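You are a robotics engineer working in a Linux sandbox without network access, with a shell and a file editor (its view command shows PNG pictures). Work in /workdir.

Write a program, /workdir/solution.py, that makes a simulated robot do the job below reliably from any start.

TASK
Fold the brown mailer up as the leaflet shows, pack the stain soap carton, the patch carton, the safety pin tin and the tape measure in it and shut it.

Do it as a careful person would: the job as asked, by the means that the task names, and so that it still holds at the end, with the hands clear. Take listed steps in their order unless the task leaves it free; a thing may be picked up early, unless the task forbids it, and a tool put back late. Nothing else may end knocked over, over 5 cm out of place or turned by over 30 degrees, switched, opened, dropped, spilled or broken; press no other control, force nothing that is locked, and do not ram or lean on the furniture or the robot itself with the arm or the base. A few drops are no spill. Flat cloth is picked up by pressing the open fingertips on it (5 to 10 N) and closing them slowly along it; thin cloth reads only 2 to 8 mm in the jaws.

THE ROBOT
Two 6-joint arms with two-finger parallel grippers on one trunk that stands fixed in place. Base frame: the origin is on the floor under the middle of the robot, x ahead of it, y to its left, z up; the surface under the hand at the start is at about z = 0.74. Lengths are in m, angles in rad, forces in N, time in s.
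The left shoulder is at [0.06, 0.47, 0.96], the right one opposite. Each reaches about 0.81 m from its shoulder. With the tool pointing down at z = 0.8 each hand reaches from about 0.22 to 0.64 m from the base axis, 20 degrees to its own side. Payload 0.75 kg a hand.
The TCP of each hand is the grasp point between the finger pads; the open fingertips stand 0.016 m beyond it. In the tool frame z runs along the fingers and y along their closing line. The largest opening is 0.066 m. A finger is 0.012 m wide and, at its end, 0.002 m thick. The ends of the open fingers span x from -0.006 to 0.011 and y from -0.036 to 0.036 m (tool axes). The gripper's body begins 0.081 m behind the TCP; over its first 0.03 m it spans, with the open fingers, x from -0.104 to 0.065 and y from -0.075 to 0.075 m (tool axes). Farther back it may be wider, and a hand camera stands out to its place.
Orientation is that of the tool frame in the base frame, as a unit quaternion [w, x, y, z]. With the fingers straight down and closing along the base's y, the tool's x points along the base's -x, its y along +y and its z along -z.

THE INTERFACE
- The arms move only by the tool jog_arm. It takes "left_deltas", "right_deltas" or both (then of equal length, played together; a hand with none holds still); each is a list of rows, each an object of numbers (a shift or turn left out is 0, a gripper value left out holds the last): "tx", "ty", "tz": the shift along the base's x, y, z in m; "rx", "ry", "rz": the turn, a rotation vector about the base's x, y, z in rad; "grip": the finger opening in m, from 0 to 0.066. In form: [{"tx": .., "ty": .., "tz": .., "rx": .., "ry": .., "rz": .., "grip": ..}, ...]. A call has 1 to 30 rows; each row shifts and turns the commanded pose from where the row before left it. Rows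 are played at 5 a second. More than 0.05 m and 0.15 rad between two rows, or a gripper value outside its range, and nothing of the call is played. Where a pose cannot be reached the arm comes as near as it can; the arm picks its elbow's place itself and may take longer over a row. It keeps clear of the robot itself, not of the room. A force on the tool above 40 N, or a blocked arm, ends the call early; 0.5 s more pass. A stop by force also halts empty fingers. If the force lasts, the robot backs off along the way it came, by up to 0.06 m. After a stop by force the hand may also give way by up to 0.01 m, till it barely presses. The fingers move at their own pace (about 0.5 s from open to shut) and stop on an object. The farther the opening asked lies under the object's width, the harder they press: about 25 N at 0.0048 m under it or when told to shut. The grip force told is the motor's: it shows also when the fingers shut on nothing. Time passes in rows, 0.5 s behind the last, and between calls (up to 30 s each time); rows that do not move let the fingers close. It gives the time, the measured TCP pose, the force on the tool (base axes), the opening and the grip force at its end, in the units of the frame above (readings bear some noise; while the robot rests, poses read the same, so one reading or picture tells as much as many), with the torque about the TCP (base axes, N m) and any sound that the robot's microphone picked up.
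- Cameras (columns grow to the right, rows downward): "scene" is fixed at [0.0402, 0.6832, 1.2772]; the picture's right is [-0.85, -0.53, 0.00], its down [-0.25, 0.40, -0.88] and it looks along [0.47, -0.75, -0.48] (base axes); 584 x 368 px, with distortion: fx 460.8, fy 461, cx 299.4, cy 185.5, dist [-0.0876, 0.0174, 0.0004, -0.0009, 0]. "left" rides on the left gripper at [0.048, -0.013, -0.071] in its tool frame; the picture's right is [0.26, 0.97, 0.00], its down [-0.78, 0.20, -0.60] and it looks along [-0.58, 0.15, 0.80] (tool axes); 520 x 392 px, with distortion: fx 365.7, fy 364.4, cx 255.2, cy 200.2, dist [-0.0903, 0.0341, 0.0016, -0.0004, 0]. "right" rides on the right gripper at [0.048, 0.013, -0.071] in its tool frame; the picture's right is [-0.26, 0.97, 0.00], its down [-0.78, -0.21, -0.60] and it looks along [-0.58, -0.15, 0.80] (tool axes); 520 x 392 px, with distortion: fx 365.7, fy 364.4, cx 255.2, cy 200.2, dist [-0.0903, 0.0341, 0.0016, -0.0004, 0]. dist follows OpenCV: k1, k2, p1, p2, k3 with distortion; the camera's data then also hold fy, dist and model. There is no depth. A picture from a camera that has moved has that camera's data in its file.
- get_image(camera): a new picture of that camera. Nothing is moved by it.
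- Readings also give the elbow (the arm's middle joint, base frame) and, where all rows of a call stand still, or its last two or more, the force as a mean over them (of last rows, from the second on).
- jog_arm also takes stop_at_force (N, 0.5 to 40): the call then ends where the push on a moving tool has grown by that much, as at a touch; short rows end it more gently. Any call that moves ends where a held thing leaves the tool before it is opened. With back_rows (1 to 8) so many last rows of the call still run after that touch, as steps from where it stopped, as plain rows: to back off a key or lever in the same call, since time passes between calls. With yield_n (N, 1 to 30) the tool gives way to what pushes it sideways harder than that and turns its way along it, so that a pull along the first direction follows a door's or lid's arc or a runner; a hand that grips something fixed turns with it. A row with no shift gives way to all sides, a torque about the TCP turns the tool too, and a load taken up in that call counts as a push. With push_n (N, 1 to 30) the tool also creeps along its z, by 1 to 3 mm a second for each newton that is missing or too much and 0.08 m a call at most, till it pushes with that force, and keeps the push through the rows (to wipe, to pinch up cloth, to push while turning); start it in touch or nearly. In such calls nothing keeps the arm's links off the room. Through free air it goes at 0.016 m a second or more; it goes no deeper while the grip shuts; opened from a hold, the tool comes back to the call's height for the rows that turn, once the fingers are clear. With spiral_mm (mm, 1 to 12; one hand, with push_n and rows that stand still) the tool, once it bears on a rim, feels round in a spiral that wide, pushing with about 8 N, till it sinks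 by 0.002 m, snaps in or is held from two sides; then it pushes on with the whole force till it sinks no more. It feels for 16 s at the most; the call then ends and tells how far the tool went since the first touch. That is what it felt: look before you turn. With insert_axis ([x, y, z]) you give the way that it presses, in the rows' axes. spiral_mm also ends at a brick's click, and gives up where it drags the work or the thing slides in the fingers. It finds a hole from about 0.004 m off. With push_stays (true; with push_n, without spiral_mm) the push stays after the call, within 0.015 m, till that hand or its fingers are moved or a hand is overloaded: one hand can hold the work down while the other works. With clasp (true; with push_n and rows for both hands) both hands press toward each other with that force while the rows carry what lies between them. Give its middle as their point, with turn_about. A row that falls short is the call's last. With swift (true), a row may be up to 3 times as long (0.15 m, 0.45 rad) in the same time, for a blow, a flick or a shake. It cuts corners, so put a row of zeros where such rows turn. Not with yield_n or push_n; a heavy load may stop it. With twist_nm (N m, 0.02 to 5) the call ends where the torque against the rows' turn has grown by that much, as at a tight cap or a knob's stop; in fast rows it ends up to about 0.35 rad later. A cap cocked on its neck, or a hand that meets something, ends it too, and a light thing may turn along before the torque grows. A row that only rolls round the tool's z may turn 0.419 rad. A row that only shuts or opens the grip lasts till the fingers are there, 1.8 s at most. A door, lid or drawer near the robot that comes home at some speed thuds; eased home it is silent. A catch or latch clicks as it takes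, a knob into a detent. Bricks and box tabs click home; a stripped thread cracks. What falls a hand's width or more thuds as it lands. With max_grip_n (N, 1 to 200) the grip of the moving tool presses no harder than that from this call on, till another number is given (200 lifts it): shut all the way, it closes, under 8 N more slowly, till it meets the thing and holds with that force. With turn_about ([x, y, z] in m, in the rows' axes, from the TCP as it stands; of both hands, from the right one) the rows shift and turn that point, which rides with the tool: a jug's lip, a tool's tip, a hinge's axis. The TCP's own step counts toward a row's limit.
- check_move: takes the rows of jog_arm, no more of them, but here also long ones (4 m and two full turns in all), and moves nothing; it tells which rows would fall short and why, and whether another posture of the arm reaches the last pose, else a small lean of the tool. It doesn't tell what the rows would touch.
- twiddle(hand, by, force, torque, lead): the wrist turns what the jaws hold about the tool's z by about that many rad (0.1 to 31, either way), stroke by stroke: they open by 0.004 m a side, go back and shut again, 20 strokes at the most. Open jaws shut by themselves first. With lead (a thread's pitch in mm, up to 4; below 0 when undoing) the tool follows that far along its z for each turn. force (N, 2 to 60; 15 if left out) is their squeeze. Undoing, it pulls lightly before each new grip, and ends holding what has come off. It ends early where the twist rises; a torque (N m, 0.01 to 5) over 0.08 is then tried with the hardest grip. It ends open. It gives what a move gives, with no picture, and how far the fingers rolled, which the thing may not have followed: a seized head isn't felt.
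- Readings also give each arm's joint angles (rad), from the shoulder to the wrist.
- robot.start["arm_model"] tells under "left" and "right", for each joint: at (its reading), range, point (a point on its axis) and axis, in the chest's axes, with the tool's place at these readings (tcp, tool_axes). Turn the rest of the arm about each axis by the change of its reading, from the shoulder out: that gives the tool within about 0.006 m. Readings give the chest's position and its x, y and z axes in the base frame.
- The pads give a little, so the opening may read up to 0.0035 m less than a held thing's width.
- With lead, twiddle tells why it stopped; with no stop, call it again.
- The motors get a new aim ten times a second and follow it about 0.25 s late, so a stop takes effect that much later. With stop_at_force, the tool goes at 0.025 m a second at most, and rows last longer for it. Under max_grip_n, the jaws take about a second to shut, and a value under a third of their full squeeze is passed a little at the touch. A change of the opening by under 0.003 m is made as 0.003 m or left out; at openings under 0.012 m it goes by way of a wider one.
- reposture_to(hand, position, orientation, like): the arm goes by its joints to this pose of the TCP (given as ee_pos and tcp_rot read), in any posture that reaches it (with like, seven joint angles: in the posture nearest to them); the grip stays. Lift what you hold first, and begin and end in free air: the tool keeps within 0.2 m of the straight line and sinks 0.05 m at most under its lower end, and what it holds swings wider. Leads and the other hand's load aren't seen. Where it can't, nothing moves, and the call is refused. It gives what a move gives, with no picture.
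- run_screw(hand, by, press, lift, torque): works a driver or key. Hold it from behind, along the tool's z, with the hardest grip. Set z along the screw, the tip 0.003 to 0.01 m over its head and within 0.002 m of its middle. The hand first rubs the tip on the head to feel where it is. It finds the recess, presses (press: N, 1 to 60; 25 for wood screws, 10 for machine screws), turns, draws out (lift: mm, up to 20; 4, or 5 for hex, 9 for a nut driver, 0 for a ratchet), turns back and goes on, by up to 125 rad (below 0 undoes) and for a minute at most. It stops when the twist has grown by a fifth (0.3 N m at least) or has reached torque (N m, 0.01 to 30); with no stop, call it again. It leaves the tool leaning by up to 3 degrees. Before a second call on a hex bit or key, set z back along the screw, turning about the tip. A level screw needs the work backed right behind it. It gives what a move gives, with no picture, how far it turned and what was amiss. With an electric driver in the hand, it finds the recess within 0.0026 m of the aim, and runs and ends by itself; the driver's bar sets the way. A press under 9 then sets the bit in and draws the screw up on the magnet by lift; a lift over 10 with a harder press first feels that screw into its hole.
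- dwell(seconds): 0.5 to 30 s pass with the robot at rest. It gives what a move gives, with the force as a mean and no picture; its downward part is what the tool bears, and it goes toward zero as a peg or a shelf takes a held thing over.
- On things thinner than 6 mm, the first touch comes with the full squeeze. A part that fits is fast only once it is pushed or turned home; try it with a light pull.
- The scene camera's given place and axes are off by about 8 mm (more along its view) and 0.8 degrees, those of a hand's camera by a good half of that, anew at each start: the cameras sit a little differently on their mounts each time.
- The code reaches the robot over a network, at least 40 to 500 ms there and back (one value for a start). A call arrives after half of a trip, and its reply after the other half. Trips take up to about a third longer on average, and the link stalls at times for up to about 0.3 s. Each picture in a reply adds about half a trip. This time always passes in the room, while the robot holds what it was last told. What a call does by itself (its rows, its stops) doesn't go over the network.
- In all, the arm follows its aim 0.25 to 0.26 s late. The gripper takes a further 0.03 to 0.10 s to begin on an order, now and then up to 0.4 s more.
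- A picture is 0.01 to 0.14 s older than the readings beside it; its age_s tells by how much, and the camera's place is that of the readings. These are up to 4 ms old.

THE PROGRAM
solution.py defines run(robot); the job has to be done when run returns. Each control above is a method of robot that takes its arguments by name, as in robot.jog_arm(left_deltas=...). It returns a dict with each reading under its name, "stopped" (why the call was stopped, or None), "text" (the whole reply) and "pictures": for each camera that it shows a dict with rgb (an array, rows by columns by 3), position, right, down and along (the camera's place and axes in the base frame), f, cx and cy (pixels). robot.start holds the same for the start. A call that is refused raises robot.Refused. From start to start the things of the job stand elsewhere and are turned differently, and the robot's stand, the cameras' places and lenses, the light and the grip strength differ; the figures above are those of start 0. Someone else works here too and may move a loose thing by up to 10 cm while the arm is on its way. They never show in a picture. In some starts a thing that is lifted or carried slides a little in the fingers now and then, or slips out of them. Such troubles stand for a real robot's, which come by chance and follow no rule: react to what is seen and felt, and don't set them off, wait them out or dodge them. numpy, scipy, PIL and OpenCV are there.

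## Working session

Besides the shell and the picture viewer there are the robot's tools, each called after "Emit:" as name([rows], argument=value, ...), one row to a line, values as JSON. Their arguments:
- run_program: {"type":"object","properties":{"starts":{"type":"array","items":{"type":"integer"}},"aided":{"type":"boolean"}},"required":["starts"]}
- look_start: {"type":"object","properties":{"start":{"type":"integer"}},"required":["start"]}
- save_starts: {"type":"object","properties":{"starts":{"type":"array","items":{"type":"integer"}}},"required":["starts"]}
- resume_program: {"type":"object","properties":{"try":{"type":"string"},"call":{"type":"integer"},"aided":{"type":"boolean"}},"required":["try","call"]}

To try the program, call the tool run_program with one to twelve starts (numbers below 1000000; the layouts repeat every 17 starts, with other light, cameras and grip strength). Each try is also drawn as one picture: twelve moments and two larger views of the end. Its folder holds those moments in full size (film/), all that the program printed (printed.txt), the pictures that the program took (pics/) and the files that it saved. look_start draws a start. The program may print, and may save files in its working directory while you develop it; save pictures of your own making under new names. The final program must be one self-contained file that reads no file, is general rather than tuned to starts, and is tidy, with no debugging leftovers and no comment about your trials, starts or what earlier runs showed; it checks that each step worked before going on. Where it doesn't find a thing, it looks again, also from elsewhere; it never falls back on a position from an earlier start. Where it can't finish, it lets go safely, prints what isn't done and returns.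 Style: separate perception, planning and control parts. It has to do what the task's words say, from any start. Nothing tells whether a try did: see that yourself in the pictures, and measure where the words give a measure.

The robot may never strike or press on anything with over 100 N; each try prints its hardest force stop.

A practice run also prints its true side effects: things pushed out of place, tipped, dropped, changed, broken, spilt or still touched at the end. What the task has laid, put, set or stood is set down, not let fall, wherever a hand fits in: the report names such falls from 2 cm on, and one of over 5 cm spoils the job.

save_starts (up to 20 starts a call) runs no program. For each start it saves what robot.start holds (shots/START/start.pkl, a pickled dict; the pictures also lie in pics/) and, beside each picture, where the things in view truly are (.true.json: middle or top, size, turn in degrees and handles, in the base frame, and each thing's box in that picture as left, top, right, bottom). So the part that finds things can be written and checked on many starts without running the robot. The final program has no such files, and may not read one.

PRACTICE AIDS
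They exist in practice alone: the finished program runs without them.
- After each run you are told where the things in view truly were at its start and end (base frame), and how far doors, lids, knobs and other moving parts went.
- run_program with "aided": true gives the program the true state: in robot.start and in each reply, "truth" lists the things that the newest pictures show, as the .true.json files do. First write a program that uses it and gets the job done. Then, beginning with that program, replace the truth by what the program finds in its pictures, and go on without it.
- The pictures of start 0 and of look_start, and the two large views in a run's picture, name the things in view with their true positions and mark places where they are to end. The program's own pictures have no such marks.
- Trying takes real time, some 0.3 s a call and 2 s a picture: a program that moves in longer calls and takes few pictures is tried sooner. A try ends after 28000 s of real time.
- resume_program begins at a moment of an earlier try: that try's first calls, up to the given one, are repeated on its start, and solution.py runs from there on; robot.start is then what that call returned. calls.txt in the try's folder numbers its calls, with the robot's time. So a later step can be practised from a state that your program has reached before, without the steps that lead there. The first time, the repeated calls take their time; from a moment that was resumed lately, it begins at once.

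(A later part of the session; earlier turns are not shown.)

```bash
cd /workdir && wc -l src/*.py dev/*.py && cat src/e_steps.py
```

```text
   211 src/a_geometry.py
   357 src/b_perception.py
   200 src/c_control.py
   189 src/d_skills.py
   404 src/e_steps.py
    18 dev/beam.py
    66 dev/blank.py
    19 dev/bundle.py
    31 dev/calfit.py
    24 dev/calfit2.py
    37 dev/calfit3.py
    92 dev/ctl.py
    53 dev/design.py
     7 dev/dry.py
    16 dev/dryall.py
     9 dev/ex.py
    42 dev/fing.py
    35 dev/geo.py
    17 dev/give.py
    25 dev/grip.py
    18 dev/ident.py
    15 dev/ident2.py
    23 dev/kin.py
   119 dev/lib.py
    14 dev/mont.py
     8 dev/pics.py
    21 dev/proj0.py
    16 dev/rect.py
    24 dev/rect2.py
   124 dev/rig.py
    24 dev/s_pack.py
    12 dev/t_cal.py
    19 dev/tips.py
    10 dev/tipz.py
     7 dev/tr.py
   110 dev/view.py
  2416 total
from d_skills import *


# =====================================================================================================
# Planning, second part: the steps of the job.
# =====================================================================================================

WING_EDGE = (210, -147)


class Job(Skills):
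    def __init__(self, robot):
        super().__init__(robot)
        self.goods, self.board_edge, self.lane, self.packed = {}, None, None, []

    # ----- the goods' whereabouts

    def survey(self):
        self.move({"left": [self.viewpoint("left", self.mailer.origin + (-10, 350, 340), self.mailer.origin + (90, 350, 0), 0)]}, free=["left"])
        self.goods = self.see_goods()
        self.board_edge = min(place[1] for place, _ in self.goods.values()) - 43
        self.lane = min(-200, self.board_edge - 250)

    # ----- back and front wall

    def wing_pinch(self, back, wing, away=0, grip=None, tilt=0, lid=None, **how):
        """The right hand's aim with the right wing between its fingers, for given folds of the back wall and
        the wing, and with the base tilted about the front crease."""
        state = self.mailer.but({"back": back, "lid": min(back, 8) if lid is None else lid, "right wing": wing})
        axes, pivot, swing = state.frames()["right wing"][0], state.at(-WALL_U, 0), turn(state.along(0, -tilt * DEG))
        place = pivot + swing @ (state.on("right wing", 210, -129 - away) - pivot)
        return Aim(place, swing @ tool_axes(axes[:, 1], -axes[:, 2]), fingertip(), grip, **how)

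    def bring_wing_in_reach(self):
        for _ in range(4):
            if self.hands["right"].stretch(self.pry_aim("right wing", WING_EDGE, -1, 56, -1, 45, 54)) < 588:
                return
            x, y = self.mailer.origin[:2]
            self.drag(70, -10, np.clip(x, 250, 320), max(y - 110, self.lane - 20), -4)

    def take_wing(self):
        self.bring_wing_in_reach()
        self.pry("right wing", WING_EDGE, 57)
        self.approach("right", lambda: [self.rise("right", 110), self.wing_pinch(0, 42, 45, 56, by_joints=True)])
        self.move({"right": [self.wing_pinch(0, 42, 16), self.wing_pinch(0, 42, pace=10), Grip(0)]}, max_grip_n=200)

    def raise_lid(self):
        """With the wing in its fingers, the right hand brings the blank into the lane and lifts the lid."""
        self.mailer = Mailer(max(self.mailer.origin[0], 295), self.lane, 0, self.mailer.folds)
        self.move({"right": [self.wing_pinch(0, 42)]}, pace=20)
        self.expect({"right wing": 42})
        self.look(6)
        self.move({"left": self.hold_way("left", -10, 60, -70) + self.press_way("left")})
        self.move({"right": [self.wing_pinch(*folds) for folds in ((10, 36), (25, 28), (40, 20), (60, 10), (82, 0))]}, pace=30, wait=1)
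        self.move({"right": [self.wing_pinch(62, 5), self.wing_pinch(40, 10, lid=3)]}, pace=30)
        self.move({"left": self.unhold_way("left")}, free=["left"])
        self.mailer = Mailer(388, self.lane, 0, self.mailer.folds)
        self.move({"right": [self.wing_pinch(40, 10, lid=3)]}, pace=20)
        self.expect({"back": 40, "lid": 3, "right wing": 10}, 5)
        self.look(6)

    def crease_front_wall(self):
        self.move({"left": self.hold_way("left", -105, 40, -90, opening=20) + self.press_way("left")})
        self.move({"right": [self.wing_pinch(42, 10 - tilt / 5, tilt=tilt, lid=5) for tilt in (10, 20, 30, 40, 52)]}, pace=30, wait=1)
        self.move({"right": [self.wing_pinch(40, 10 - tilt / 5, tilt=tilt, lid=3) for tilt in (40, 26)]}, pace=30)
        self.move({"left": self.unhold_way("left", 90)}, free=["left"])
        self.move({"right": [self.wing_pinch(38, 10 - tilt / 5, tilt=tilt, lid=2) for tilt in (13, 0)]}, pace=30)
        self.expect({"front": 20, "back": 38}, 6)
        self.look(5)

    def overfold_back_wall(self):
        self.move({"left": self.hold_way("left", 0, 158, -90, 38, OPEN, 90) + self.press_way("left")})
        self.move({"right": [self.wing_pinch(back, 10 - (back - 40) / 4.5) for back in np.linspace(50, 150, 8)]}, pace=30, wait=4.6)
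        self.move({"right": [self.wing_pinch(back, -8, lid=(back - 90) / 8) for back in (135, 120, 105, 90)]
                   + [Grip(40), self.wing_pinch(90, -8, 60, lid=0)]}, pace=30, free=["right"])
        self.move({"left": self.unhold_way("left", 80) + [self.park("left")], "right": [self.over("right", -35, -200, 100)]}, free=HANDS)
        self.expect({"back": 84, "lid": 3, "right wing": 0}, 7)
        self.look(5)

    def pry_side_walls(self):
        self.pry("right inner", (-36, -234.2), 63)
        self.move({"right": [self.over("right", -45, -100, 100), self.over("right", -45, 100, 100)]})
        self.pry("left inner", (-36, 234.2), 63)

    def overfold_front_wall(self):
        def aim(fold, reach, lean, opening, forward=0, up=0, **how):
            axes = self.tool(lean, 0, 0)
            edge = self.mailer.but({"front": fold}).on("front", -WALL_U - reach, -28, 0)
            return Aim(edge + self.mailer.along(forward, 0, up), axes, fingertip(opening, -1), opening, **how)

        def on_edge(fold, forward, **how):
            return aim(fold, WALL_HEIGHT, 10, 58, forward + 2.5, -15, **how)
        self.move({"right": [self.over("right", -60, -28, 90)]})
        self.approach("right", lambda: [aim(self.mailer.folds["front"], WALL_HEIGHT, 10, 58, -10, 50, by_joints=True)])
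        start, push = self.mailer.folds["front"], self.mailer.along(3, 0, 0)
        self.move({"right": [on_edge(start, -9)], "left": self.hold_way("left", 33, 84, -66, 34, 26, 70) + self.press_way("left")}, free=["right"])
        self.move({"right": [on_edge(fold, 1, pace=10, push=push) for fold in (start, 35, 50)] + [on_edge(70, 1, push=push)]
                   + [aim(fold, 50, 10, opening, push=push) for fold, opening in ((90, 58), (110, 58), (142, 40))]}, pace=16, wait=2.6)
        self.move({"right": [aim(120, 56, 10, 40), aim(100, 62, 10, 40, up=10), aim(90, 62, 10, 40, -10, 35)]}, pace=20, free=["right"])
        self.expect({"front": 76}, 10)

    # ----- ears and side walls

    def fold_ears(self, hand):
        s = SIDE[hand]
        self.move({hand: [Aim(self.mailer.at(-30, s * 230, 110), self.tool(40, -s * 90), fingertip(), 0, by_joints=True)]}, free=[hand])
        self.look()
        for wall, end in (("back", 1), ("front", -1)):
            ear = f"{hand} {wall} ear"

            def aim(fold, off=0, up=0, force=0, reach=42, **how):
                axes, origin = self.mailer.but({ear: fold}).frames()[ear]
                place = origin + axes @ (end * (WALL_U + 22), s * (EAR_V + reach), -2 - off)
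                slew = np.interp(fold, (0, 100, 160), (-6, -6, 16))
                return self.in_reach(hand, (Aim(place + up * UP, self.tool(51 + more / 2, -s * (90 - end * slew - more)), fingertip(), 0,
                                                force * axes[:, 2], **how) for more in range(16)))
            self.move({hand: [aim(0, 20, 6).drawn_back(90), aim(0, 20, 6)]}, free=[hand])
            self.move({hand: [aim(fold, force=1.5) for fold in (0, 20, 40, 60, 75, 90, 110, 125, 140, 160)]}, pace=15, wait=2)
            self.move({hand: [aim(125, 4), aim(95, 8), aim(90, 30, 25), aim(90, 75, 85)]}, pace=30, free=[hand])
            self.expect({ear: 84})
            self.expect({wall: self.mailer.folds[wall] - 3}, 5)
            self.look()

    def fold_right_ears(self):
        """The right side wall is also creased now, while the left hand has a firm hold on the base."""
        self.move({"right": [self.rise("right", 130)]})
        self.fold_ears("right")
        self.scoop_side_wall("right")
        self.move({"right": [self.under_side_wall("right", 88, 52, 3)]}, wait=1.5)
        self.move({"right": [self.under_side_wall("right", fold, 50, 0) for fold in (70, 50, 36)]
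                   + [self.under_side_wall("right", 36, 50, 0).drawn_back(95, False)]}, pace=25, free=["right"])
        self.expect({"right outer": 48})
        self.look()

    def fold_left_ears(self):
        self.move({"right": [self.rise("right", 170)] + self.hold_way("right", -16, -40, 90, 0, 36, 130, 0) + self.press_way("right")})
        self.move({"left": self.unhold_way("left", 90)}, free=["left"])
        self.fold_ears("left")

    def square_walls(self):
        """The left fingers lie across the top edges of the left ears, press and close, which draws both walls upright."""
        def aim(opening, w, force=0, **how):
            return Aim(self.mailer.at(0, EAR_V - 16, w), self.tool(68, -90), (8, 0, 16), opening, -force * UP, **how)
        self.move({"left": [aim(OPEN, 85).drawn_back(70), aim(OPEN, 85), aim(OPEN, 74, pace=15)]}, free=["left"])
        self.move({"left": [aim(OPEN, 64, 0, pace=6), aim(OPEN, 63, 5)]}, max_grip_n=200)
        self.move({"left": [aim(opening, np.interp(opening, (4, 30, OPEN), (46, 54, 63)), 7) for opening in np.linspace(60, 4, 9)] + [aim(4, 46, 12)]})
        self.holds["left"] = self.mailer.at(0, EAR_V - 16, 46), self.tool(68, -90)
        self.move({"right": self.unhold_way("right", 150)}, free=["right"])
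        self.expect({"front": 87, "back": 86}, 4)

    def at_side(self, hand, inward, w, lean=0, opening=0, grip=None, finger=1, **how):
        """An aim at the hand's side wall: the inner (1) or outer (-1) finger's tip, inward of that wall's crease."""
        s = SIDE[hand]
        axes = turn(self.mailer.along(0, -15 * DEG)) @ self.tool(lean, -s * 90, 90)
        return Aim(self.mailer.at(-32, s * (OUTER_V - inward), w), axes, fingertip(opening, -s * finger), opening if grip is None else grip, **how)

    def on_inner_wall(self, hand, top, inner, reach, lean, spread, force=0, finger=1):
        """A fingertip on the inner wall. The outer finger pushes with the hand opened by spread; where the inner
        finger pushes, the outer one stays outside the wall by spread."""
        swing = top + inner
        inward = 6.8 * sin(top) + reach * sin(swing) - 2 * cos(swing)
        w = 64.5 + 6.8 * cos(top) + reach * cos(swing) + 2 * sin(swing)
        push = self.mailer.along(0, -SIDE[hand] * force * cos(swing), -force * sin(swing))
        opening = min((inward + 2 + spread) / cos(lean), OPEN) if finger == 1 else spread
        return self.at_side(hand, inward, w, lean, opening, finger=finger, push=push)

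    def under_side_wall(self, hand, fold, lean, force):
        push = self.mailer.along(0, -SIDE[hand] * force * sin(fold), force * cos(fold))
        return self.at_side(hand, -57 * cos(fold) - 2 * sin(fold), 1.5 + 57 * sin(fold) - 2 * cos(fold), lean, OPEN, finger=-1, push=push)

    def scoop_side_wall(self, hand):
        """The outer finger's pad gets under the flap's edge, lifts it, and goes on in under the outer wall."""
        def aim(inward, w, lean, **how):
            return self.at_side(hand, inward, w, lean, OPEN, finger=-1, **how)

        def edge():
            _, v, w = self.mailer.local(self.mailer.on(f"{hand} inner", -32, SIDE[hand] * 234.2, 0))
            return OUTER_V - abs(v), w
        self.approach(hand, lambda: [self.rise(hand, 90), aim(edge()[0] - 8, 3, 36).drawn_back(70)])
        self.move({hand: [aim(edge()[0] - 8, 3, 36)]}, free=[hand])
        touch = edge()[0] + 0.72 * (edge()[1] - 3)
        self.move({hand: [aim(touch + 2, 3, 36, pace=10), aim(touch + 10, 14, 39), aim(touch + 22, 20, 43), aim(-80, 14, 46), aim(-62, 8, 48)]
                   + [self.under_side_wall(hand, *stage) for stage in ((10, 48, 2), (20, 48, 4), (35, 48, 4), (50, 50, 3), (70, 50, 3), (88, 52, 3))]},
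                  pace=14, max_grip_n=200)
        self.side_wall_is_up(hand)

    def raise_side_wall(self, hand):
        """Pushes a side wall upright that is half way up already."""
        def before():
            return self.under_side_wall(hand, self.mailer.folds[f"{hand} outer"] - 12, 50, 0)
        self.approach(hand, lambda: [self.rise(hand, 150), before().drawn_back(100)])
        self.move({hand: [before()]}, free=[hand])
        self.move({hand: [self.under_side_wall(hand, *stage) for stage in ((self.mailer.folds[f"{hand} outer"], 50, 0), (70, 50, 2), (88, 52, 3))]}, pace=12)
        self.side_wall_is_up(hand)

    def side_wall_is_up(self, hand):
        self.expect({f"{hand} outer": 87, f"{hand} front ear": 89, f"{hand} back ear": 89}, 4)
        self.expect({f"{hand} top": 3, f"{hand} inner": self.mailer.folds[f"{hand} inner"]}, 4)
        self.look()

    def roll_side_wall(self, hand):
        def aim(*where, **how):
            return self.at_side(hand, *where, **how)

        past_the_edge = (0, 15, 8, 56, OPEN, 2), (5, 25, 14, 60, OPEN, 3), (10, 28, 14, 65, OPEN, 3)
        top_strip = (0, 25, 14, 44, 16, 1.5), (12, 27, 14, 42, 14, 4), (25, 28, 14, 39, 12, 4), (45, 30, 14, 35, 8, 4), (65, 32, 14, 28, 5, 4), (85, 35, 15, 20, 3, 4)
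        inner_wall = (85, 50, 25, 14, 2, 3), (85, 62, 36, 7, 2, 3), (85, 70, 46, 2, 2, 3)
        self.move({hand: [self.on_inner_wall(hand, *stage, finger=-1) for stage in past_the_edge]}, pace=20)
        self.move({hand: [Grip(0), aim(-8, 106, 58), aim(-28, 88, 48), aim(-10, 85, 46)]}, pace=20)
        self.expect({f"{hand} outer": 80, f"{hand} top": 5, f"{hand} inner": 20})
        self.look()
        self.move({hand: [self.on_inner_wall(hand, *stage) for stage in top_strip]}, pace=20)
        self.move({hand: [self.on_inner_wall(hand, *stage) for stage in inner_wall] + [aim(30, 10, 0, 33, pace=6, push=-2 * UP)]}, pace=10, wait=0.2)
        self.expect({f"{hand} outer": 89, f"{hand} top": 75, f"{hand} inner": 80}, 2)
        self.look()
        return self.latch_side_wall(hand)

    def latch_side_wall(self, hand):
        """A low pinch draws the inner wall's foot over the floor to its slots. Lighter fingers that slide down pull the tabs in."""
        def pinch(w, force=0, **how):
            return self.at_side(hand, 8.3, w, 0, 10, 0, push=-force * UP, **how)

        self.move({hand: [self.at_side(hand, opening - 1.5, w, -2, opening) for opening, w in ((27, 11), (22, 12), (17, 13), (13, 14))]
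                   + [pinch(14), Grip(0)]}, max_grip_n=200)
        self.expect({f"{hand} outer": 89.6, f"{hand} top": 81, f"{hand} inner": 98, "front": 89.5, "back": 89.5}, 0.5)
        self.look()
        for attempt in range(3):
            heard = self.move({hand: [pinch(14), pinch(13, 16), pinch(7, 19, pace=3)]}, max_grip_n=8)
            heard += self.move({hand: [pinch(10)]})
            if "click" in heard:
                return
            self.move({hand: [self.at_side(hand, 13, 10, 0, 16), self.at_side(hand, 13, 20, 0, 16, pace=6), pinch(20), Grip(0)]}, max_grip_n=200)
        raise Trouble(f"the {hand} wall's tabs did not click")

    def let_go_of_ears(self):
        place, axes = self.holds.pop("left")
        inward = self.mailer.along(0, -10)
        self.move({"left": [Aim(place + inward, axes, (8, 0, 16), push=-8 * UP, pace=5), Aim(place + inward + 12 * UP, axes, (8, 0, 16), pace=8),
                            Aim(place + 50 * UP, axes, (8, 0, 16)).drawn_back(60, False)]}, free=["left"])

    def slide_to(self, x, y, others=lambda: {}):
        """The right hand, pinching its side wall, slides the mailer to a new place."""
        self.mailer = Mailer(x, y, 0, self.mailer.folds)
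        self.move({"right": [self.at_side("right", 8.3, 12, 0, 10, 0)]} | others(), pace=20, max_grip_n=200)
        self.look(4)

    def take_wall(self):
        self.approach("right", lambda: [self.at_side("right", 15, 95, 0, 24, by_joints=True)])
        self.move({"right": [self.at_side("right", 15, 85, 0, 24), self.at_side("right", 15, 14, 0, 24, pace=25)]}, free=["right"])
        self.move({"right": [self.at_side("right", 8.3, 13, 0, 10, 0), Grip(0)]}, max_grip_n=200)

    def let_go_of_wall(self, hand):
        self.move({hand: [Grip(24), self.at_side(hand, 15, 40, 0, 24), self.at_side(hand, 15, 100, 0, 24)]}, free=[hand])

    def close_right_side(self):
        self.square_walls()
        self.raise_side_wall("right")
        self.roll_side_wall("right")
        self.let_go_of_ears()

    def close_left_side(self):
        self.slide_to(self.mailer.origin[0] - 10, min(self.lane, self.board_edge - 266))
        self.scoop_side_wall("left")
        self.slide_to(375, min(-145, self.board_edge - 130), lambda: {"left": [self.under_side_wall("left", 88, 52, 3)]})
        self.roll_side_wall("left")
        self.let_go_of_wall("left")
        self.let_go_of_wall("right")

    # ----- packing

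    def beside(self):
        return Aim(self.mailer.at(-40, 215, 120), self.tool(10, 0, -90), fingertip(), by_joints=True)

    def take(self, name, lean):
        """Lifts one of the goods. Gives the middle of its underside in the tool's frame."""
        arm = self.hands["left"]

        def aim(up, grip=None, **how):
            place, yaw = self.goods[name]
            return Aim(place + up * UP, turn(heading(yaw - 90) * lean * DEG) @ tool_axes(-UP, heading(yaw - 90)), fingertip(), grip, **how)
        self.move({"left": [self.rise("left", 100), self.beside(), aim(80, OPEN, by_joints=True)]}, free=["left"])
        self.goods |= self.see_goods()
        self.move({"left": [aim(30)]}, free=["left"])
        self.see_goods()
        self.move({"left": [aim(9, pace=12), aim(9), Grip(0)]}, max_grip_n=7)
        tcp, held = arm.pose()
        self.move({"left": [aim(30, pace=15), aim(80), self.beside()]}, free=["left"])
        self.see_goods()
        return (self.goods.pop(name)[0] - tcp) @ held

    def put(self, name, foot, u, v, tilt, lean):
        """Sets the held thing down in the mailer. The hand tilts away from a side wall that is near, and where it
        has to tilt more to reach, it keeps farther from the left wall."""
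        arm, width = self.hands["left"], GOODS[name][1]

        def slanted(slant, up, grip, how):
            axes = turn(self.mailer.along(-slant * DEG, 0)) @ turn(self.mailer.along(0, -lean * DEG)) @ self.tool(0, 0, -90)
            place = self.mailer.at(u, min(v, 90 - width / 2 - 52 * np.tan((22 + slant) * DEG)), CARD + width / 2 * abs(sin(slant)))
            return Aim(place + self.mailer.along(0, up * sin(slant) / 3, up), axes, foot, grip, **how)

        def aim(up, grip=None, **how):
            return self.in_reach("left", (slanted(slant, up, grip, how) for slant in range(tilt, 40)))
        self.approach("left", lambda: [aim(95, by_joints=True)])
        self.move({"left": [aim(25, pace=25), aim(1, pace=10), aim(1)]}, wait=0.2)
        self.move({"left": [Grip(arm.opening + 5), aim(25, pace=12), aim(95)]}, free=["left"])

    def pack(self):
        for name, *slot in (("patch carton", 6, 52, -6, 18), ("tape measure", 32, -56, 17, 24),
                            ("safety pin tin", -24, -56, 17, 4), ("stain soap carton", 4, -5, 0, 8)):
            foot = self.take(name, slot[3])
            place = 346, min(-45, self.board_edge - 112)
            if np.linalg.norm(self.mailer.origin[:2] - place) > 15:
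                self.take_wall()
                self.slide_to(*place)
                self.let_go_of_wall("right")
                self.move({"right": [self.park("right", 330)]}, free=["right"])
            self.put(name, foot, *slot)
        self.move({"left": [self.beside(), self.park("left", 300)]}, free=["left"])
        self.move({"right": [self.viewpoint("right", self.mailer.at(-50, -110, 260), self.mailer.at(0, 10), 70)]}, free=["right"])
        self.look()
        self.move({"right": [self.park("right", 300)]}, free=["right"])

    # ----- shutting

    def lid_at(self, lid, tuck=0):
        return self.mailer.but({"back": 90, "lid": lid, "tuck": tuck})

    def lid_slant(self):
        return self.mailer.folds["lid"] + self.mailer.folds["back"] - 90

    def on_wing(self, hand, lid, wing, grip, lean=22, **how):
        s = SIDE[hand]
        axes, origin = self.mailer.but({"back": np.interp(lid, (5, 20), (86, 90)), "lid": lid, f"{hand} wing": wing}).frames()[f"{hand} wing"]
        return Aim(origin + axes @ (LID_U + 92, s * (WING_V + 33), CARD / 2), axes @ tool_axes((-cos(lean), -s * sin(lean), 0), -s * UP), fingertip(), grip, **how)

    def off_wing(self, hand):
        s = SIDE[hand]
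        return [Grip(14), self.on_wing(hand, 44, 91, 14, 18).drawn_back(50, False),
                Aim(self.mailer.at(-40, 190 * s, 180), self.tool(55, -s * 55), fingertip(), 44, by_joints=True)]

    def fold_wings(self):
        lid = self.lid_slant() + 4
        self.move({hand: [self.on_wing(hand, lid, 0, 40).drawn_back(55), self.on_wing(hand, lid, 0, 40, pace=25)] for hand in HANDS}, free=HANDS)
        self.move({hand: [Grip(0)] + [self.on_wing(hand, 2, wing, 0) for wing in (15, 35, 55, 75, 96)] for hand in HANDS}, pace=20, twist=0.11, max_grip_n=200)
        self.expect({"lid": 0, "left wing": 95, "right wing": 95}, 4)
        self.look(4)
        self.move({hand: [self.on_wing(hand, lid, wing, 0, lean) for lid, wing, lean in ((12, 96, 22), (25, 94, 22), (44, 91, 18))] for hand in HANDS}, pace=15)
        self.expect({"lid": 39, "left wing": 89, "right wing": 89}, 4)

    def on_tuck(self, lid, tuck, grip, **how):
        axes, origin = self.lid_at(lid, tuck).frames()["tuck"]
        return Aim(origin + axes @ (TUCK_U + 29, -72, CARD / 2), axes @ tool_axes((-cos(76), sin(76), 0), -UP), fingertip(), grip, **how)

    def bend_tuck(self):
        """The right hand takes the tuck by its end, the left one holds the mailer down, and the tuck is turned over."""
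        self.move({"right": self.off_wing("right")})
        self.approach("right", lambda: [self.on_tuck(self.lid_slant(), 0, 44).drawn_back(60)])
        lid = self.lid_slant()
        self.move({"right": [self.on_tuck(lid, 0, 44).drawn_back(28, False), self.on_tuck(lid, 0, 44, pace=15), Grip(0)]}, max_grip_n=200)
        self.move({"left": self.off_wing("left")}, free=["left"])
        self.look()
        self.move({"left": self.hold_way("left", -22, 98, -90, 36, OPEN, closing=180, w=68)}, free=["left"])
        self.move({"left": self.press_way("left", 20)})
        self.move({"right": [self.on_tuck(*folds, 0) for folds in ((50, 5), (60, 15), (56, 40), (50, 65), (45, 85), (42, 97))]}, pace=15, wait=1.6)
        self.move({"right": [self.on_tuck(42, 75, 0), self.on_tuck(42, 56, 0), Grip(30), self.on_tuck(42, 56, 30).drawn_back(50, False)]}, free=["right"])
        self.expect({"lid": 39, "tuck": 50}, 6)
        self.look()

    def over_lid(self, lean):
        """The right tool's axes for work on the tuck: it closes along u and leans towards the lid's hinge."""
        return turn(self.mailer.along(0, -lean * DEG)) @ self.tool(18, 90, 180)

    def round_tuck(self, lid, tuck, reach, off=0, force=0, **how):
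        """The right hand's front fingertip on the tuck, reach from its crease. The hand leans so that the rear
        fingertip touches the lid once the tuck is folded in far enough."""
        span = 56
        axes = self.over_lid(lid - 88 + np.arcsin((reach + 2) * sin(max(tuck, 112)) / span) / DEG)
        touch = self.lid_at(lid, tuck).on("tuck", TUCK_U + reach, -5, 0)
        return Aim(touch - off * axes[:, 2], axes, fingertip(span, 1), span, -force * UP, **how)

    def tuck_in(self):
        """One fingertip folds the tuck under while the other lowers the lid, and goes on to press it home."""
        self.approach("right", lambda: [self.rise("right", 230), self.round_tuck(self.lid_slant(), self.mailer.folds["tuck"], 40, 50, by_joints=True)])
        lid, tuck = self.lid_slant(), self.mailer.folds["tuck"]
        self.move({"right": [self.round_tuck(lid, tuck, 40, 10)]}, free=["right"])
        self.move({"right": [self.round_tuck(lid, fold, 40, force=2) for fold in (tuck, 70, 85, 100, 117)]}, pace=12)
        self.move({"right": [self.round_tuck(*stage, force=2) for stage in ((50, 119, 40), (60, 119, 40), (66, 116, 40), (72, 112, 38))]}, pace=11, twist=0.08)
        self.expect({"lid": 71, "tuck": 106}, 5)
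        self.look()
        axes, origin = self.lid_at(70).frames()["lid"]
        reach = ((self.hands["right"].where(fingertip(56, -1)) - origin) @ axes)[0]

        def on_lid(lid, lean, force, opening=OPEN, up=0, **how):
            return Aim(self.lid_at(lid).on("lid", reach, -5, 0) + up * UP, self.over_lid(lean), fingertip(opening, -1), opening, -force * UP, **how)
        self.move({"right": [on_lid(72, 22, 3, 61), on_lid(74, 16, 4), on_lid(77, 2, 5), on_lid(83, -5, 6), on_lid(90, -6, 8), on_lid(90, -4, 16)]}, pace=8, twist=0.08, wait=1)
        self.move({"right": [on_lid(90, -4, 0), on_lid(90, -4, 0, up=10, pace=5), on_lid(90, -4, 0, up=60)]}, free=["right"])
        self.move({"right": [self.park("right", 300)], "left": self.unhold_way("left") + [self.park("left", 300)]}, free=HANDS)
        self.expect({"lid": 90, "tuck": 89}, 4)
        self.look()

    def stages(self):
        return (self.calibrate, self.survey, self.take_wing, self.raise_lid, self.crease_front_wall, self.overfold_back_wall,
                self.pry_side_walls, self.overfold_front_wall, self.fold_right_ears, self.fold_left_ears, self.close_right_side, self.close_left_side,
                self.pack, self.fold_wings, self.bend_tuck, self.tuck_in)
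```

```bash
cd /workdir && cat src/a_geometry.py src/c_control.py
```

```text
"""Folds the brown mailer, packs the four goods into it and shuts it."""
import copy

import cv2
import numpy as np
from scipy.optimize import least_squares
from scipy.spatial.transform import Rotation

# =====================================================================================================
# Geometry: the arms and the mailer. Lengths are in mm, the mailer's angles in degrees.
# =====================================================================================================

DEG = np.pi / 180
TABLE = 740.0
BEAM_FRONT, BEAM_TOP = 180.0, 833.0
UP = np.array([0.0, 0.0, 1.0])
HANDS = ("left", "right")
SIDE = {"left": 1, "right": -1}
OTHER = {"left": "right", "right": "left"}


def sin(degrees):
    return np.sin(degrees * DEG)


def cos(degrees):
    return np.cos(degrees * DEG)


def unit(vector):
    vector = np.asarray(vector, float)
    return vector / np.linalg.norm(vector)


def cross(a, b):
    return np.array([a[1] * b[2] - a[2] * b[1], a[2] * b[0] - a[0] * b[2], a[0] * b[1] - a[1] * b[0]])


def turn(vector):
    """The rotation matrix of a rotation vector (rad)."""
    return cv2.Rodrigues(np.asarray(vector, float))[0]


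def turn_of(matrix):
    return Rotation.from_matrix(matrix).as_rotvec()


def heading(degrees):
    return np.array([cos(degrees), sin(degrees), 0.0])


def bearing(vector):
    return np.arctan2(vector[1], vector[0]) / DEG


def tool_axes(pointing, closing):
    z = unit(pointing)
    y = unit(closing - np.dot(closing, z) * z)
    return np.c_[cross(y, z), y, z]


def block(xs, ys, zs):
    return np.array([(x, y, z) for x in xs for y in ys for z in zs], float)


def fingertip(opening=0.0, finger=0):
    """The end of the finger on the tool's +y (1) or -y (-1) side, or the middle between them (0)."""
    return np.array([3.2, finger * opening / 2, 16.0])


def hand_parts(opening):
    """The corners of a hand's convex parts in its tool frame: two fingers, rail, body and two cameras."""
    finger = np.vstack([block((-1.7, 8), (0, 2), (16,)), block((-26, 23), (5, 29), (-50,)), block((-17, 17), (4, 31), (-75,))])
    return [(finger + (0, opening / 2, 0)) * (1, side, 1) for side in (-1, 1)] + [
        block((-17, 17), (-75, 75), (-78, -100)), block((-35, 25), (-37, 37), (-81, -230)),
        block((-104, -35), (-22, 22), (-85, -135)), block((17, 62), (-22, 22), (-66, -86))]


class Chain:
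    """Kinematics of one arm."""
    UPPER, FORE, HAND = np.array([59.55, 0.0, 300.0]), 300.0, 199.7
    RANGE = np.array([[-3.05, 3.05], [-1.81, 1.22], [0.04, 3.10], [-3.05, 3.05], [-1.83, 2.19], [-3.05, 3.05]])
    FLANGE = np.array([[0.0, 0, 1], [0, 1, 0], [-1, 0, 0]])

    def __init__(self, hand):
        self.sign = -SIDE[hand]
        self.shoulder = np.array([60.0, 470.0 * SIDE[hand], 960.0])

    def links(self, q):
        """The TCP, the tool's axes, and each joint's axis and a point on it."""
        s = self.sign
        waist = turn([0, 0, s * q[0]])
        elbow = self.shoulder + waist @ turn([0, q[1], 0]) @ self.UPPER
        fore = waist @ turn([0, q[1] + q[2] - np.pi / 2, 0])
        wrist = elbow + self.FORE * fore[:, 0]
        rolled = fore @ turn([s * q[3], 0, 0])
        bent = rolled @ turn([0, q[4], 0])
        axes = np.array([s * UP, waist[:, 1], waist[:, 1], s * fore[:, 0], rolled[:, 1], s * bent[:, 0]])
        points = np.array([self.shoulder, self.shoulder, elbow, wrist, wrist, wrist])
        return wrist + self.HAND * bent[:, 0], bent @ turn([s * q[5], 0, 0]) @ self.FLANGE, axes, points

    def pose(self, q):
        return self.links(q)[:2]

    def joints(self, place, axes):
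        """The joint angles for a pose, or None where it is out of reach."""
        wrist = place - self.HAND * axes[:, 2] - self.shoulder
        upper, offset = np.linalg.norm(self.UPPER), np.arctan2(self.UPPER[0], self.UPPER[2])
        bend = (wrist @ wrist - upper ** 2 - self.FORE ** 2) / (2 * upper * self.FORE)
        if abs(bend) > 1:
            return None
        bend, waist = np.arccos(bend), np.arctan2(wrist[1], wrist[0])
        lift = np.arctan2(np.hypot(*wrist[:2]), wrist[2])
        lift -= np.arctan2(self.FORE * np.sin(bend), upper + self.FORE * np.cos(bend))
        m = (turn([0, 0, waist]) @ turn([0, lift + bend - np.pi / 2, 0])).T @ axes @ self.FLANGE.T
        q = np.array([self.sign * waist, lift - offset, bend + offset, self.sign * np.arctan2(m[1, 0], -m[2, 0]),
                      np.arccos(np.clip(m[0, 0], -1, 1)), self.sign * np.arctan2(m[0, 1], m[0, 2])])
        return q if np.all((q > self.RANGE[:, 0]) & (q < self.RANGE[:, 1])) else None


CARD = 3.0
WALL_U, WALL_HEIGHT = 66.5, 62.8
LID_U, TUCK_U = 129.3, 259.3
EAR_V, OUTER_V, TOP_V, INNER_V, WING_V = 100.0, 103.3, 166.3, 173.1, 92.0


def mailer_panels():
    """name: (parent, a point of the crease, the crease's axis, the outline), all in the flat blank's frame:
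    u towards the lid, v to the left, w up. Parents come before their children."""
    def both(half):
        return half + [(u, -v) for u, v in half[::-1]]

    panels = {
        "base": (None, (0, 0), (0, 0), both([(-WALL_U, OUTER_V), (WALL_U, OUTER_V)])),
        "front": ("base", (-WALL_U, 0), (0, 1),
                  both([(-118.3, 0.1), (-121.5, 7.8), (-LID_U, 11), (-LID_U, EAR_V), (-WALL_U, EAR_V)])),
        "back": ("base", (WALL_U, 0), (0, -1), both([(WALL_U, EAR_V), (LID_U, EAR_V)])),
        "lid": ("back", (LID_U, 0), (0, -1), both([(LID_U, WING_V), (TUCK_U, WING_V)])),
        "tuck": ("lid", (TUCK_U, 0), (0, -1),
                 both([(TUCK_U, 87.3), (294.8, 87.3), (304.9, 84.4), (312.6, 76.5), (315.3, 66.5)])),
    }
    ear = [(69, EAR_V), (69, 158), (71, 160.8), (111, 160.8), (124.4, 136.3), (127, EAR_V)]
    tabs = [(u, v) for a, b in ((-45, -24), (24, 45)) for u, v in ((a, 232.4), (a + 1, 234.2), (b - 1, 234.2), (b, 232.4))]
    flaps = {
        "front ear": ("front", EAR_V, [(-u, v) for u, v in ear[::-1]]),
        "back ear": ("back", EAR_V, ear),
        "outer": ("base", OUTER_V, [(-67, OUTER_V), (-67, TOP_V), (67, TOP_V), (67, OUTER_V)]),
        "top": ("{} outer", TOP_V, [(-63.3, TOP_V), (-63, INNER_V), (63, INNER_V), (63.3, TOP_V)]),
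        "inner": ("{} top", INNER_V, [(-63, INNER_V), (-60.3, 232.4), *tabs, (60.3, 232.4), (63, INNER_V)]),
        "wing": ("lid", WING_V, [(131.7, WING_V), (133.1, 102.7), (141.2, 115.5), (150.9, 124.4), (161.2, 132.4),
                                 (186.6, 147), (235.3, 147), (253.7, WING_V)]),
    }
    for side, s in SIDE.items():
        for name, (parent, crease, outline) in flaps.items():
            panels[f"{side} {name}"] = (parent.format(side), (0, s * crease), (s, 0), [(u, s * v) for u, v in outline[::s]])
    return {name: (parent, np.array([*point, CARD / 2]), np.array([*axis, 0.0]), np.array(outline, float))
            for name, (parent, point, axis, outline) in panels.items()}


PANELS = mailer_panels()
CREASES = list(PANELS)[1:]


class Mailer:
    """Where the mailer is on the table and how far each of its creases is folded."""

    def __init__(self, x, y, yaw, folds=None):
        self.origin, self.yaw = np.array([x, y, TABLE], float), float(yaw)
        self.folds = {name: 0.0 for name in CREASES} | (folds or {})

    @property
    def state(self):
        return np.r_[self.origin[:2], self.yaw, [self.folds[name] for name in CREASES]]

    @staticmethod
    def of(state):
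        return Mailer(*state[:3], dict(zip(CREASES, state[3:])))

    def but(self, folds):
        return Mailer(*self.origin[:2], self.yaw, self.folds | folds)

    @property
    def axes(self):
        return turn(UP * self.yaw * DEG)

    def at(self, u, v, w=0.0):
        return self.origin + self.axes @ (u, v, w)

    def along(self, u, v, w=0.0):
        return self.axes @ (u, v, w)

    def local(self, place):
        return (place - self.origin) @ self.axes

    def frames(self):
        """For each panel, the turn and shift that take a point of the flat blank to where it is now."""
        frames = {"base": (self.axes, self.origin)}
        for name in CREASES:
            parent, point, axis, _ = PANELS[name]
            axes, origin = frames[parent]
            folded = axes @ turn(axis * self.folds[name] * DEG)
            frames[name] = (folded, origin + axes @ point - folded @ point)
        return frames

    def on(self, panel, u, v, w=CARD / 2):
        axes, origin = self.frames()[panel]
        return origin + axes @ (u, v, w)


# Length, width and height of the goods.
GOODS = {"patch carton": (80, 46, 17), "stain soap carton": (72, 44, 19), "safety pin tin": (50, 50, 18), "tape measure": (54, 50, 17)}
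from b_perception import *


# =====================================================================================================
# Control: soft, sagging joints are steered by a model of their give and friction.
# =====================================================================================================

STILL = {"tx": 0.0}
HAND_CORNERS = np.vstack(hand_parts(66))


class Trouble(Exception):
    """A step could not be done."""


class Aim:
    """A pose for a hand: a point of its fingers (in tool axes) at a place, with the force that it is to exert."""

    def __init__(self, place, axes, tip=(0, 0, 0), grip=None, push=(0, 0, 0), pace=None, twist=None, by_joints=False, leaning=False):
        self.place, self.axes, self.tip = place - axes @ tip, axes, np.asarray(tip, float)
        self.grip, self.push = grip, np.asarray(push, float)
        self.pace, self.twist, self.by_joints, self.leaning = pace, twist, by_joints, leaning

    def drawn_back(self, distance, by_joints=True):
        """The same aim, further back along the fingers."""
        return Aim(self.place - distance * self.axes[:, 2], self.axes, grip=self.grip, by_joints=by_joints)


class Grip:
    """The hand stands still until its fingers have reached an opening or met something."""

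    def __init__(self, opening):
        self.opening = opening


class Arm:
    SAG = np.array([0.0027, 0.0027, 0.0033, 0.0135, 0.0072, 0.0135])
    GIVE = np.array([0.009, 0.0042, 0.0048, 0.035, 0.013, 0.035])
    FRICTION = np.array([0.0051, 0.0012, 0.004, 0.0022, 0.002, 0.005])
    FRICTION_PER_LOAD = np.array([0, 0.0015, 0.0008, 0.0015, 0.0015, 0])

    def __init__(self, hand, reply):
        self.hand, self.chain = hand, Chain(hand)
        self.errors = np.zeros(18)
        self.read(reply)
        self.anchor()

    def read(self, reply):
        w, x, y, z = reply[self.hand + "_tcp_rot"]
        self.q = np.array(reply[self.hand + "_joint angles"])[[0, 1, 3, 4, 5, 6]]
        solved = self.chain.joints(1000 * np.array(reply[self.hand + "_ee_pos"]), Rotation.from_quat([x, y, z, w]).as_matrix())
        if solved is not None and np.abs(solved - self.q).max() < 0.01:
            self.q = (self.q + solved) / 2
        self.force = np.array(reply.get(self.hand + "_mean force", reply[self.hand + "_wrist_force"]))
        self.moment = np.array(reply[self.hand + "_moment"])
        self.opening, self.squeeze = 1000 * reply[self.hand + "_opening"], reply[self.hand + "_grasp_force"]

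    def anchor(self):
        """Starts afresh from the measured pose, as the robot does after a stop."""
        self.slip, self.goal, self.push, self.settled = np.zeros(6), self.q.copy(), np.zeros(3), 0
        self.command = self.chain.pose(self.servo(self.q))

    def load(self, q):
        """The joint torques (N m) from the arm's weight."""
        _, tool, axes, points = self.chain.links(q)
        shoulder, elbow, wrist = points[0], points[2], points[3]
        masses = ((0.79, shoulder + 0.69 * (elbow - shoulder), 2), (0.32, elbow + 0.35 * (wrist - elbow), 3),
                  (0.41, elbow + 0.84 * (wrist - elbow), 4), (0.12, wrist + 46 * tool[:, 2], 5),
                  (0.6, wrist + 110 * tool[:, 2] - 15 * tool[:, 0], 6))
        moments = np.zeros((6, 3))
        for mass, centre, joints in masses:
            moments[:joints, :2] += 9.81 * mass * (centre - points[:joints])[:, 1::-1] * (-1, 1)
        return (moments * axes).sum(1) / 1000

    def servo(self, q, push=np.zeros(3), tip=np.zeros(3)):
        """The joint angles to ask for, so that the arm stands at q and pushes with a point of its fingers."""
        place, tool, axes, points = self.chain.links(q)
        load, effort = self.load(q), (np.cross(place + tool @ tip - points, push) * axes).sum(1) / 1000
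        friction = self.slip * (self.FRICTION + self.FRICTION_PER_LOAD * np.abs(load - effort))
        return q - self.SAG * load + self.GIVE * effort + friction

    def pose(self, q=None, errors=None):
        """The true pose of the TCP. errors: joint offsets, shift and turn of the arm's foot, and the joints' flex."""
        q, errors = self.q if q is None else q, self.errors if errors is None else errors
        place, axes = self.chain.pose(q + errors[:6] + errors[12:18] * self.load(q))
        foot = turn(errors[9:12])
        return self.chain.shoulder + errors[6:9] + foot @ (place - self.chain.shoulder), foot @ axes

    def where(self, tip):
        place, axes = self.pose()
        return place + axes @ tip

    def readings_for(self, place, axes):
        foot = turn(self.errors[9:12])
        q = self.chain.joints(self.chain.shoulder + (place - self.errors[6:9] - self.chain.shoulder) @ foot, foot.T @ axes)
        if q is None:
            raise Trouble(f"the {self.hand} hand cannot reach {np.round(place)}")
        q = q - self.errors[:6]
        return q - self.errors[12:18] * self.load(q)

    def stretch(self, aim):
        """How far the wrist is from the shoulder at an aim."""
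        return np.linalg.norm(aim.place - Chain.HAND * aim.axes[:, 2] - self.chain.shoulder)

    def reaches(self, aim):
        return self.stretch(aim) < 590 and self.chain.joints(aim.place, aim.axes) is not None

    def arched(self, first, last):
        """The way by joints as a function of its share, with the shoulder lifted in the middle just so far
        that the hand neither sags nor brushes the beam that the arms stand on."""
        def corners(q):
            place, axes = self.chain.pose(q)
            return place + HAND_CORNERS @ axes.T

        def way(share):
            return first + share * (last - first) - (0, lift * np.sin(np.pi * share), 0, 0, 0, 0)

        def off_beam(points):
            return np.maximum(points[:, 0] - BEAM_FRONT, points[:, 2] - BEAM_TOP).min()
        ends = np.vstack([corners(first), corners(last)])
        for lift in np.arange(0, 0.31, 0.05):
            points = np.vstack([corners(way(share)) for share in np.arange(0.15, 0.9, 0.1)])
            if points[:, 2].min() > ends[:, 2].min() - 5 and off_beam(points) > min(35, off_beam(ends)):
                break
        return way

    def steps(self, aim, pace, twist):
        """How many rows it takes to reach an aim, at pace mm and twist rad a row at most."""
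        if isinstance(aim, Grip):
            return 1
        place, axes = self.pose(self.goal)
        joints = np.abs(self.readings_for(aim.place, aim.axes) - self.goal).max() if aim.by_joints else 0
        count = max(np.linalg.norm(aim.place - place) / (aim.pace or pace), np.linalg.norm(aim.push - self.push) / 6,
                    max(np.linalg.norm(turn_of(aim.axes @ axes.T)), joints) / (aim.twist or twist), 1)
        return int(np.ceil(count - 0.02))

    def rows(self, aim, count):
        """The rows of jog_arm that lead to an aim."""
        if isinstance(aim, Grip):
            return self.rows_to(*self.command, aim.opening) + [STILL] * (count - 1)
        first, last, push, rows = self.goal, self.readings_for(aim.place, aim.axes), self.push, []
        place, axes = self.pose(first)
        shift, swing = aim.place - place, turn_of(aim.axes @ axes.T)
        way = self.arched(first, last) if aim.by_joints else lambda share: self.readings_for(place + share * shift, turn(share * swing) @ axes)
        for share in np.arange(1, count + 1) / count:
            q = way(share)
            if not aim.leaning:
                self.slip = np.clip(self.slip + (q - self.goal) / 0.002, -1, 1)
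            self.goal, self.push = q, push + share * (aim.push - push)
            rows += self.rows_to(*self.chain.pose(self.servo(q, self.push, aim.tip)), aim.grip)
        return rows

    def rows_to(self, place, axes, grip):
        step = np.r_[(place - self.command[0]) / 1000, turn_of(axes @ self.command[1].T)]
        count = int(max(np.linalg.norm(step[:3]) / 0.0495, np.linalg.norm(step[3:]) / 0.149)) + 1
        row = dict(zip(("tx", "ty", "tz", "rx", "ry", "rz"), (step / count).round(8).tolist()))
        if grip is not None:
            row["grip"] = float(grip) / 1000
        self.command = place, axes
        return [row] * count

    def settle(self):
        """In free air the readings tell where the robot's commanded pose really is, and the next move starts from them."""
        self.goal, self.settled = self.q.copy(), self.settled + 1
        gain = max(1 / self.settled, 0.15)
        (place, axes), (seen_place, seen_axes) = self.command, self.chain.pose(self.servo(self.q))
        self.command = place + gain * (seen_place - place), axes @ turn(gain * turn_of(axes.T @ seen_axes))


class Hands:
    def __init__(self, robot):
        self.robot = robot
        self.arms = {hand: Arm(hand, robot.start) for hand in HANDS}

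    def __getitem__(self, hand):
        return self.arms[hand]

    def move(self, aims, pace=45, twist=0.14, wait=0.0, free=(), together=False, **options):
        """Leads each hand in aims through its list, in step with the other if together. free names the hands
        that end in free air. Gives the text of the replies."""
        rows = {hand: [] for hand in aims}
        for stage in range(max(map(len, aims.values()))):
            counts = {hand: self.arms[hand].steps(way[stage], pace, twist) for hand, way in aims.items() if stage < len(way)}
            for hand, count in counts.items():
                rows[hand] += self.arms[hand].rows(aims[hand][stage], max(counts.values()) if together else count)
        length = max(map(len, rows.values())) + max(round(5 * wait), bool(free))
        rows = {hand: some + [STILL] * (length - len(some)) for hand, some in rows.items()}
        heard = ""
        for first in range(0, length, 30):
            reply = self.robot.jog_arm(**{hand + "_deltas": some[first:first + 30] for hand, some in rows.items()}, **options)
            heard += reply["text"]
            for arm in self.arms.values():
                arm.read(reply)
            if reply["stopped"]:
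                for arm in self.arms.values():
                    arm.anchor()
                raise Trouble(reply["stopped"])
        for hand in free:
            self.arms[hand].settle()
        return heard
```

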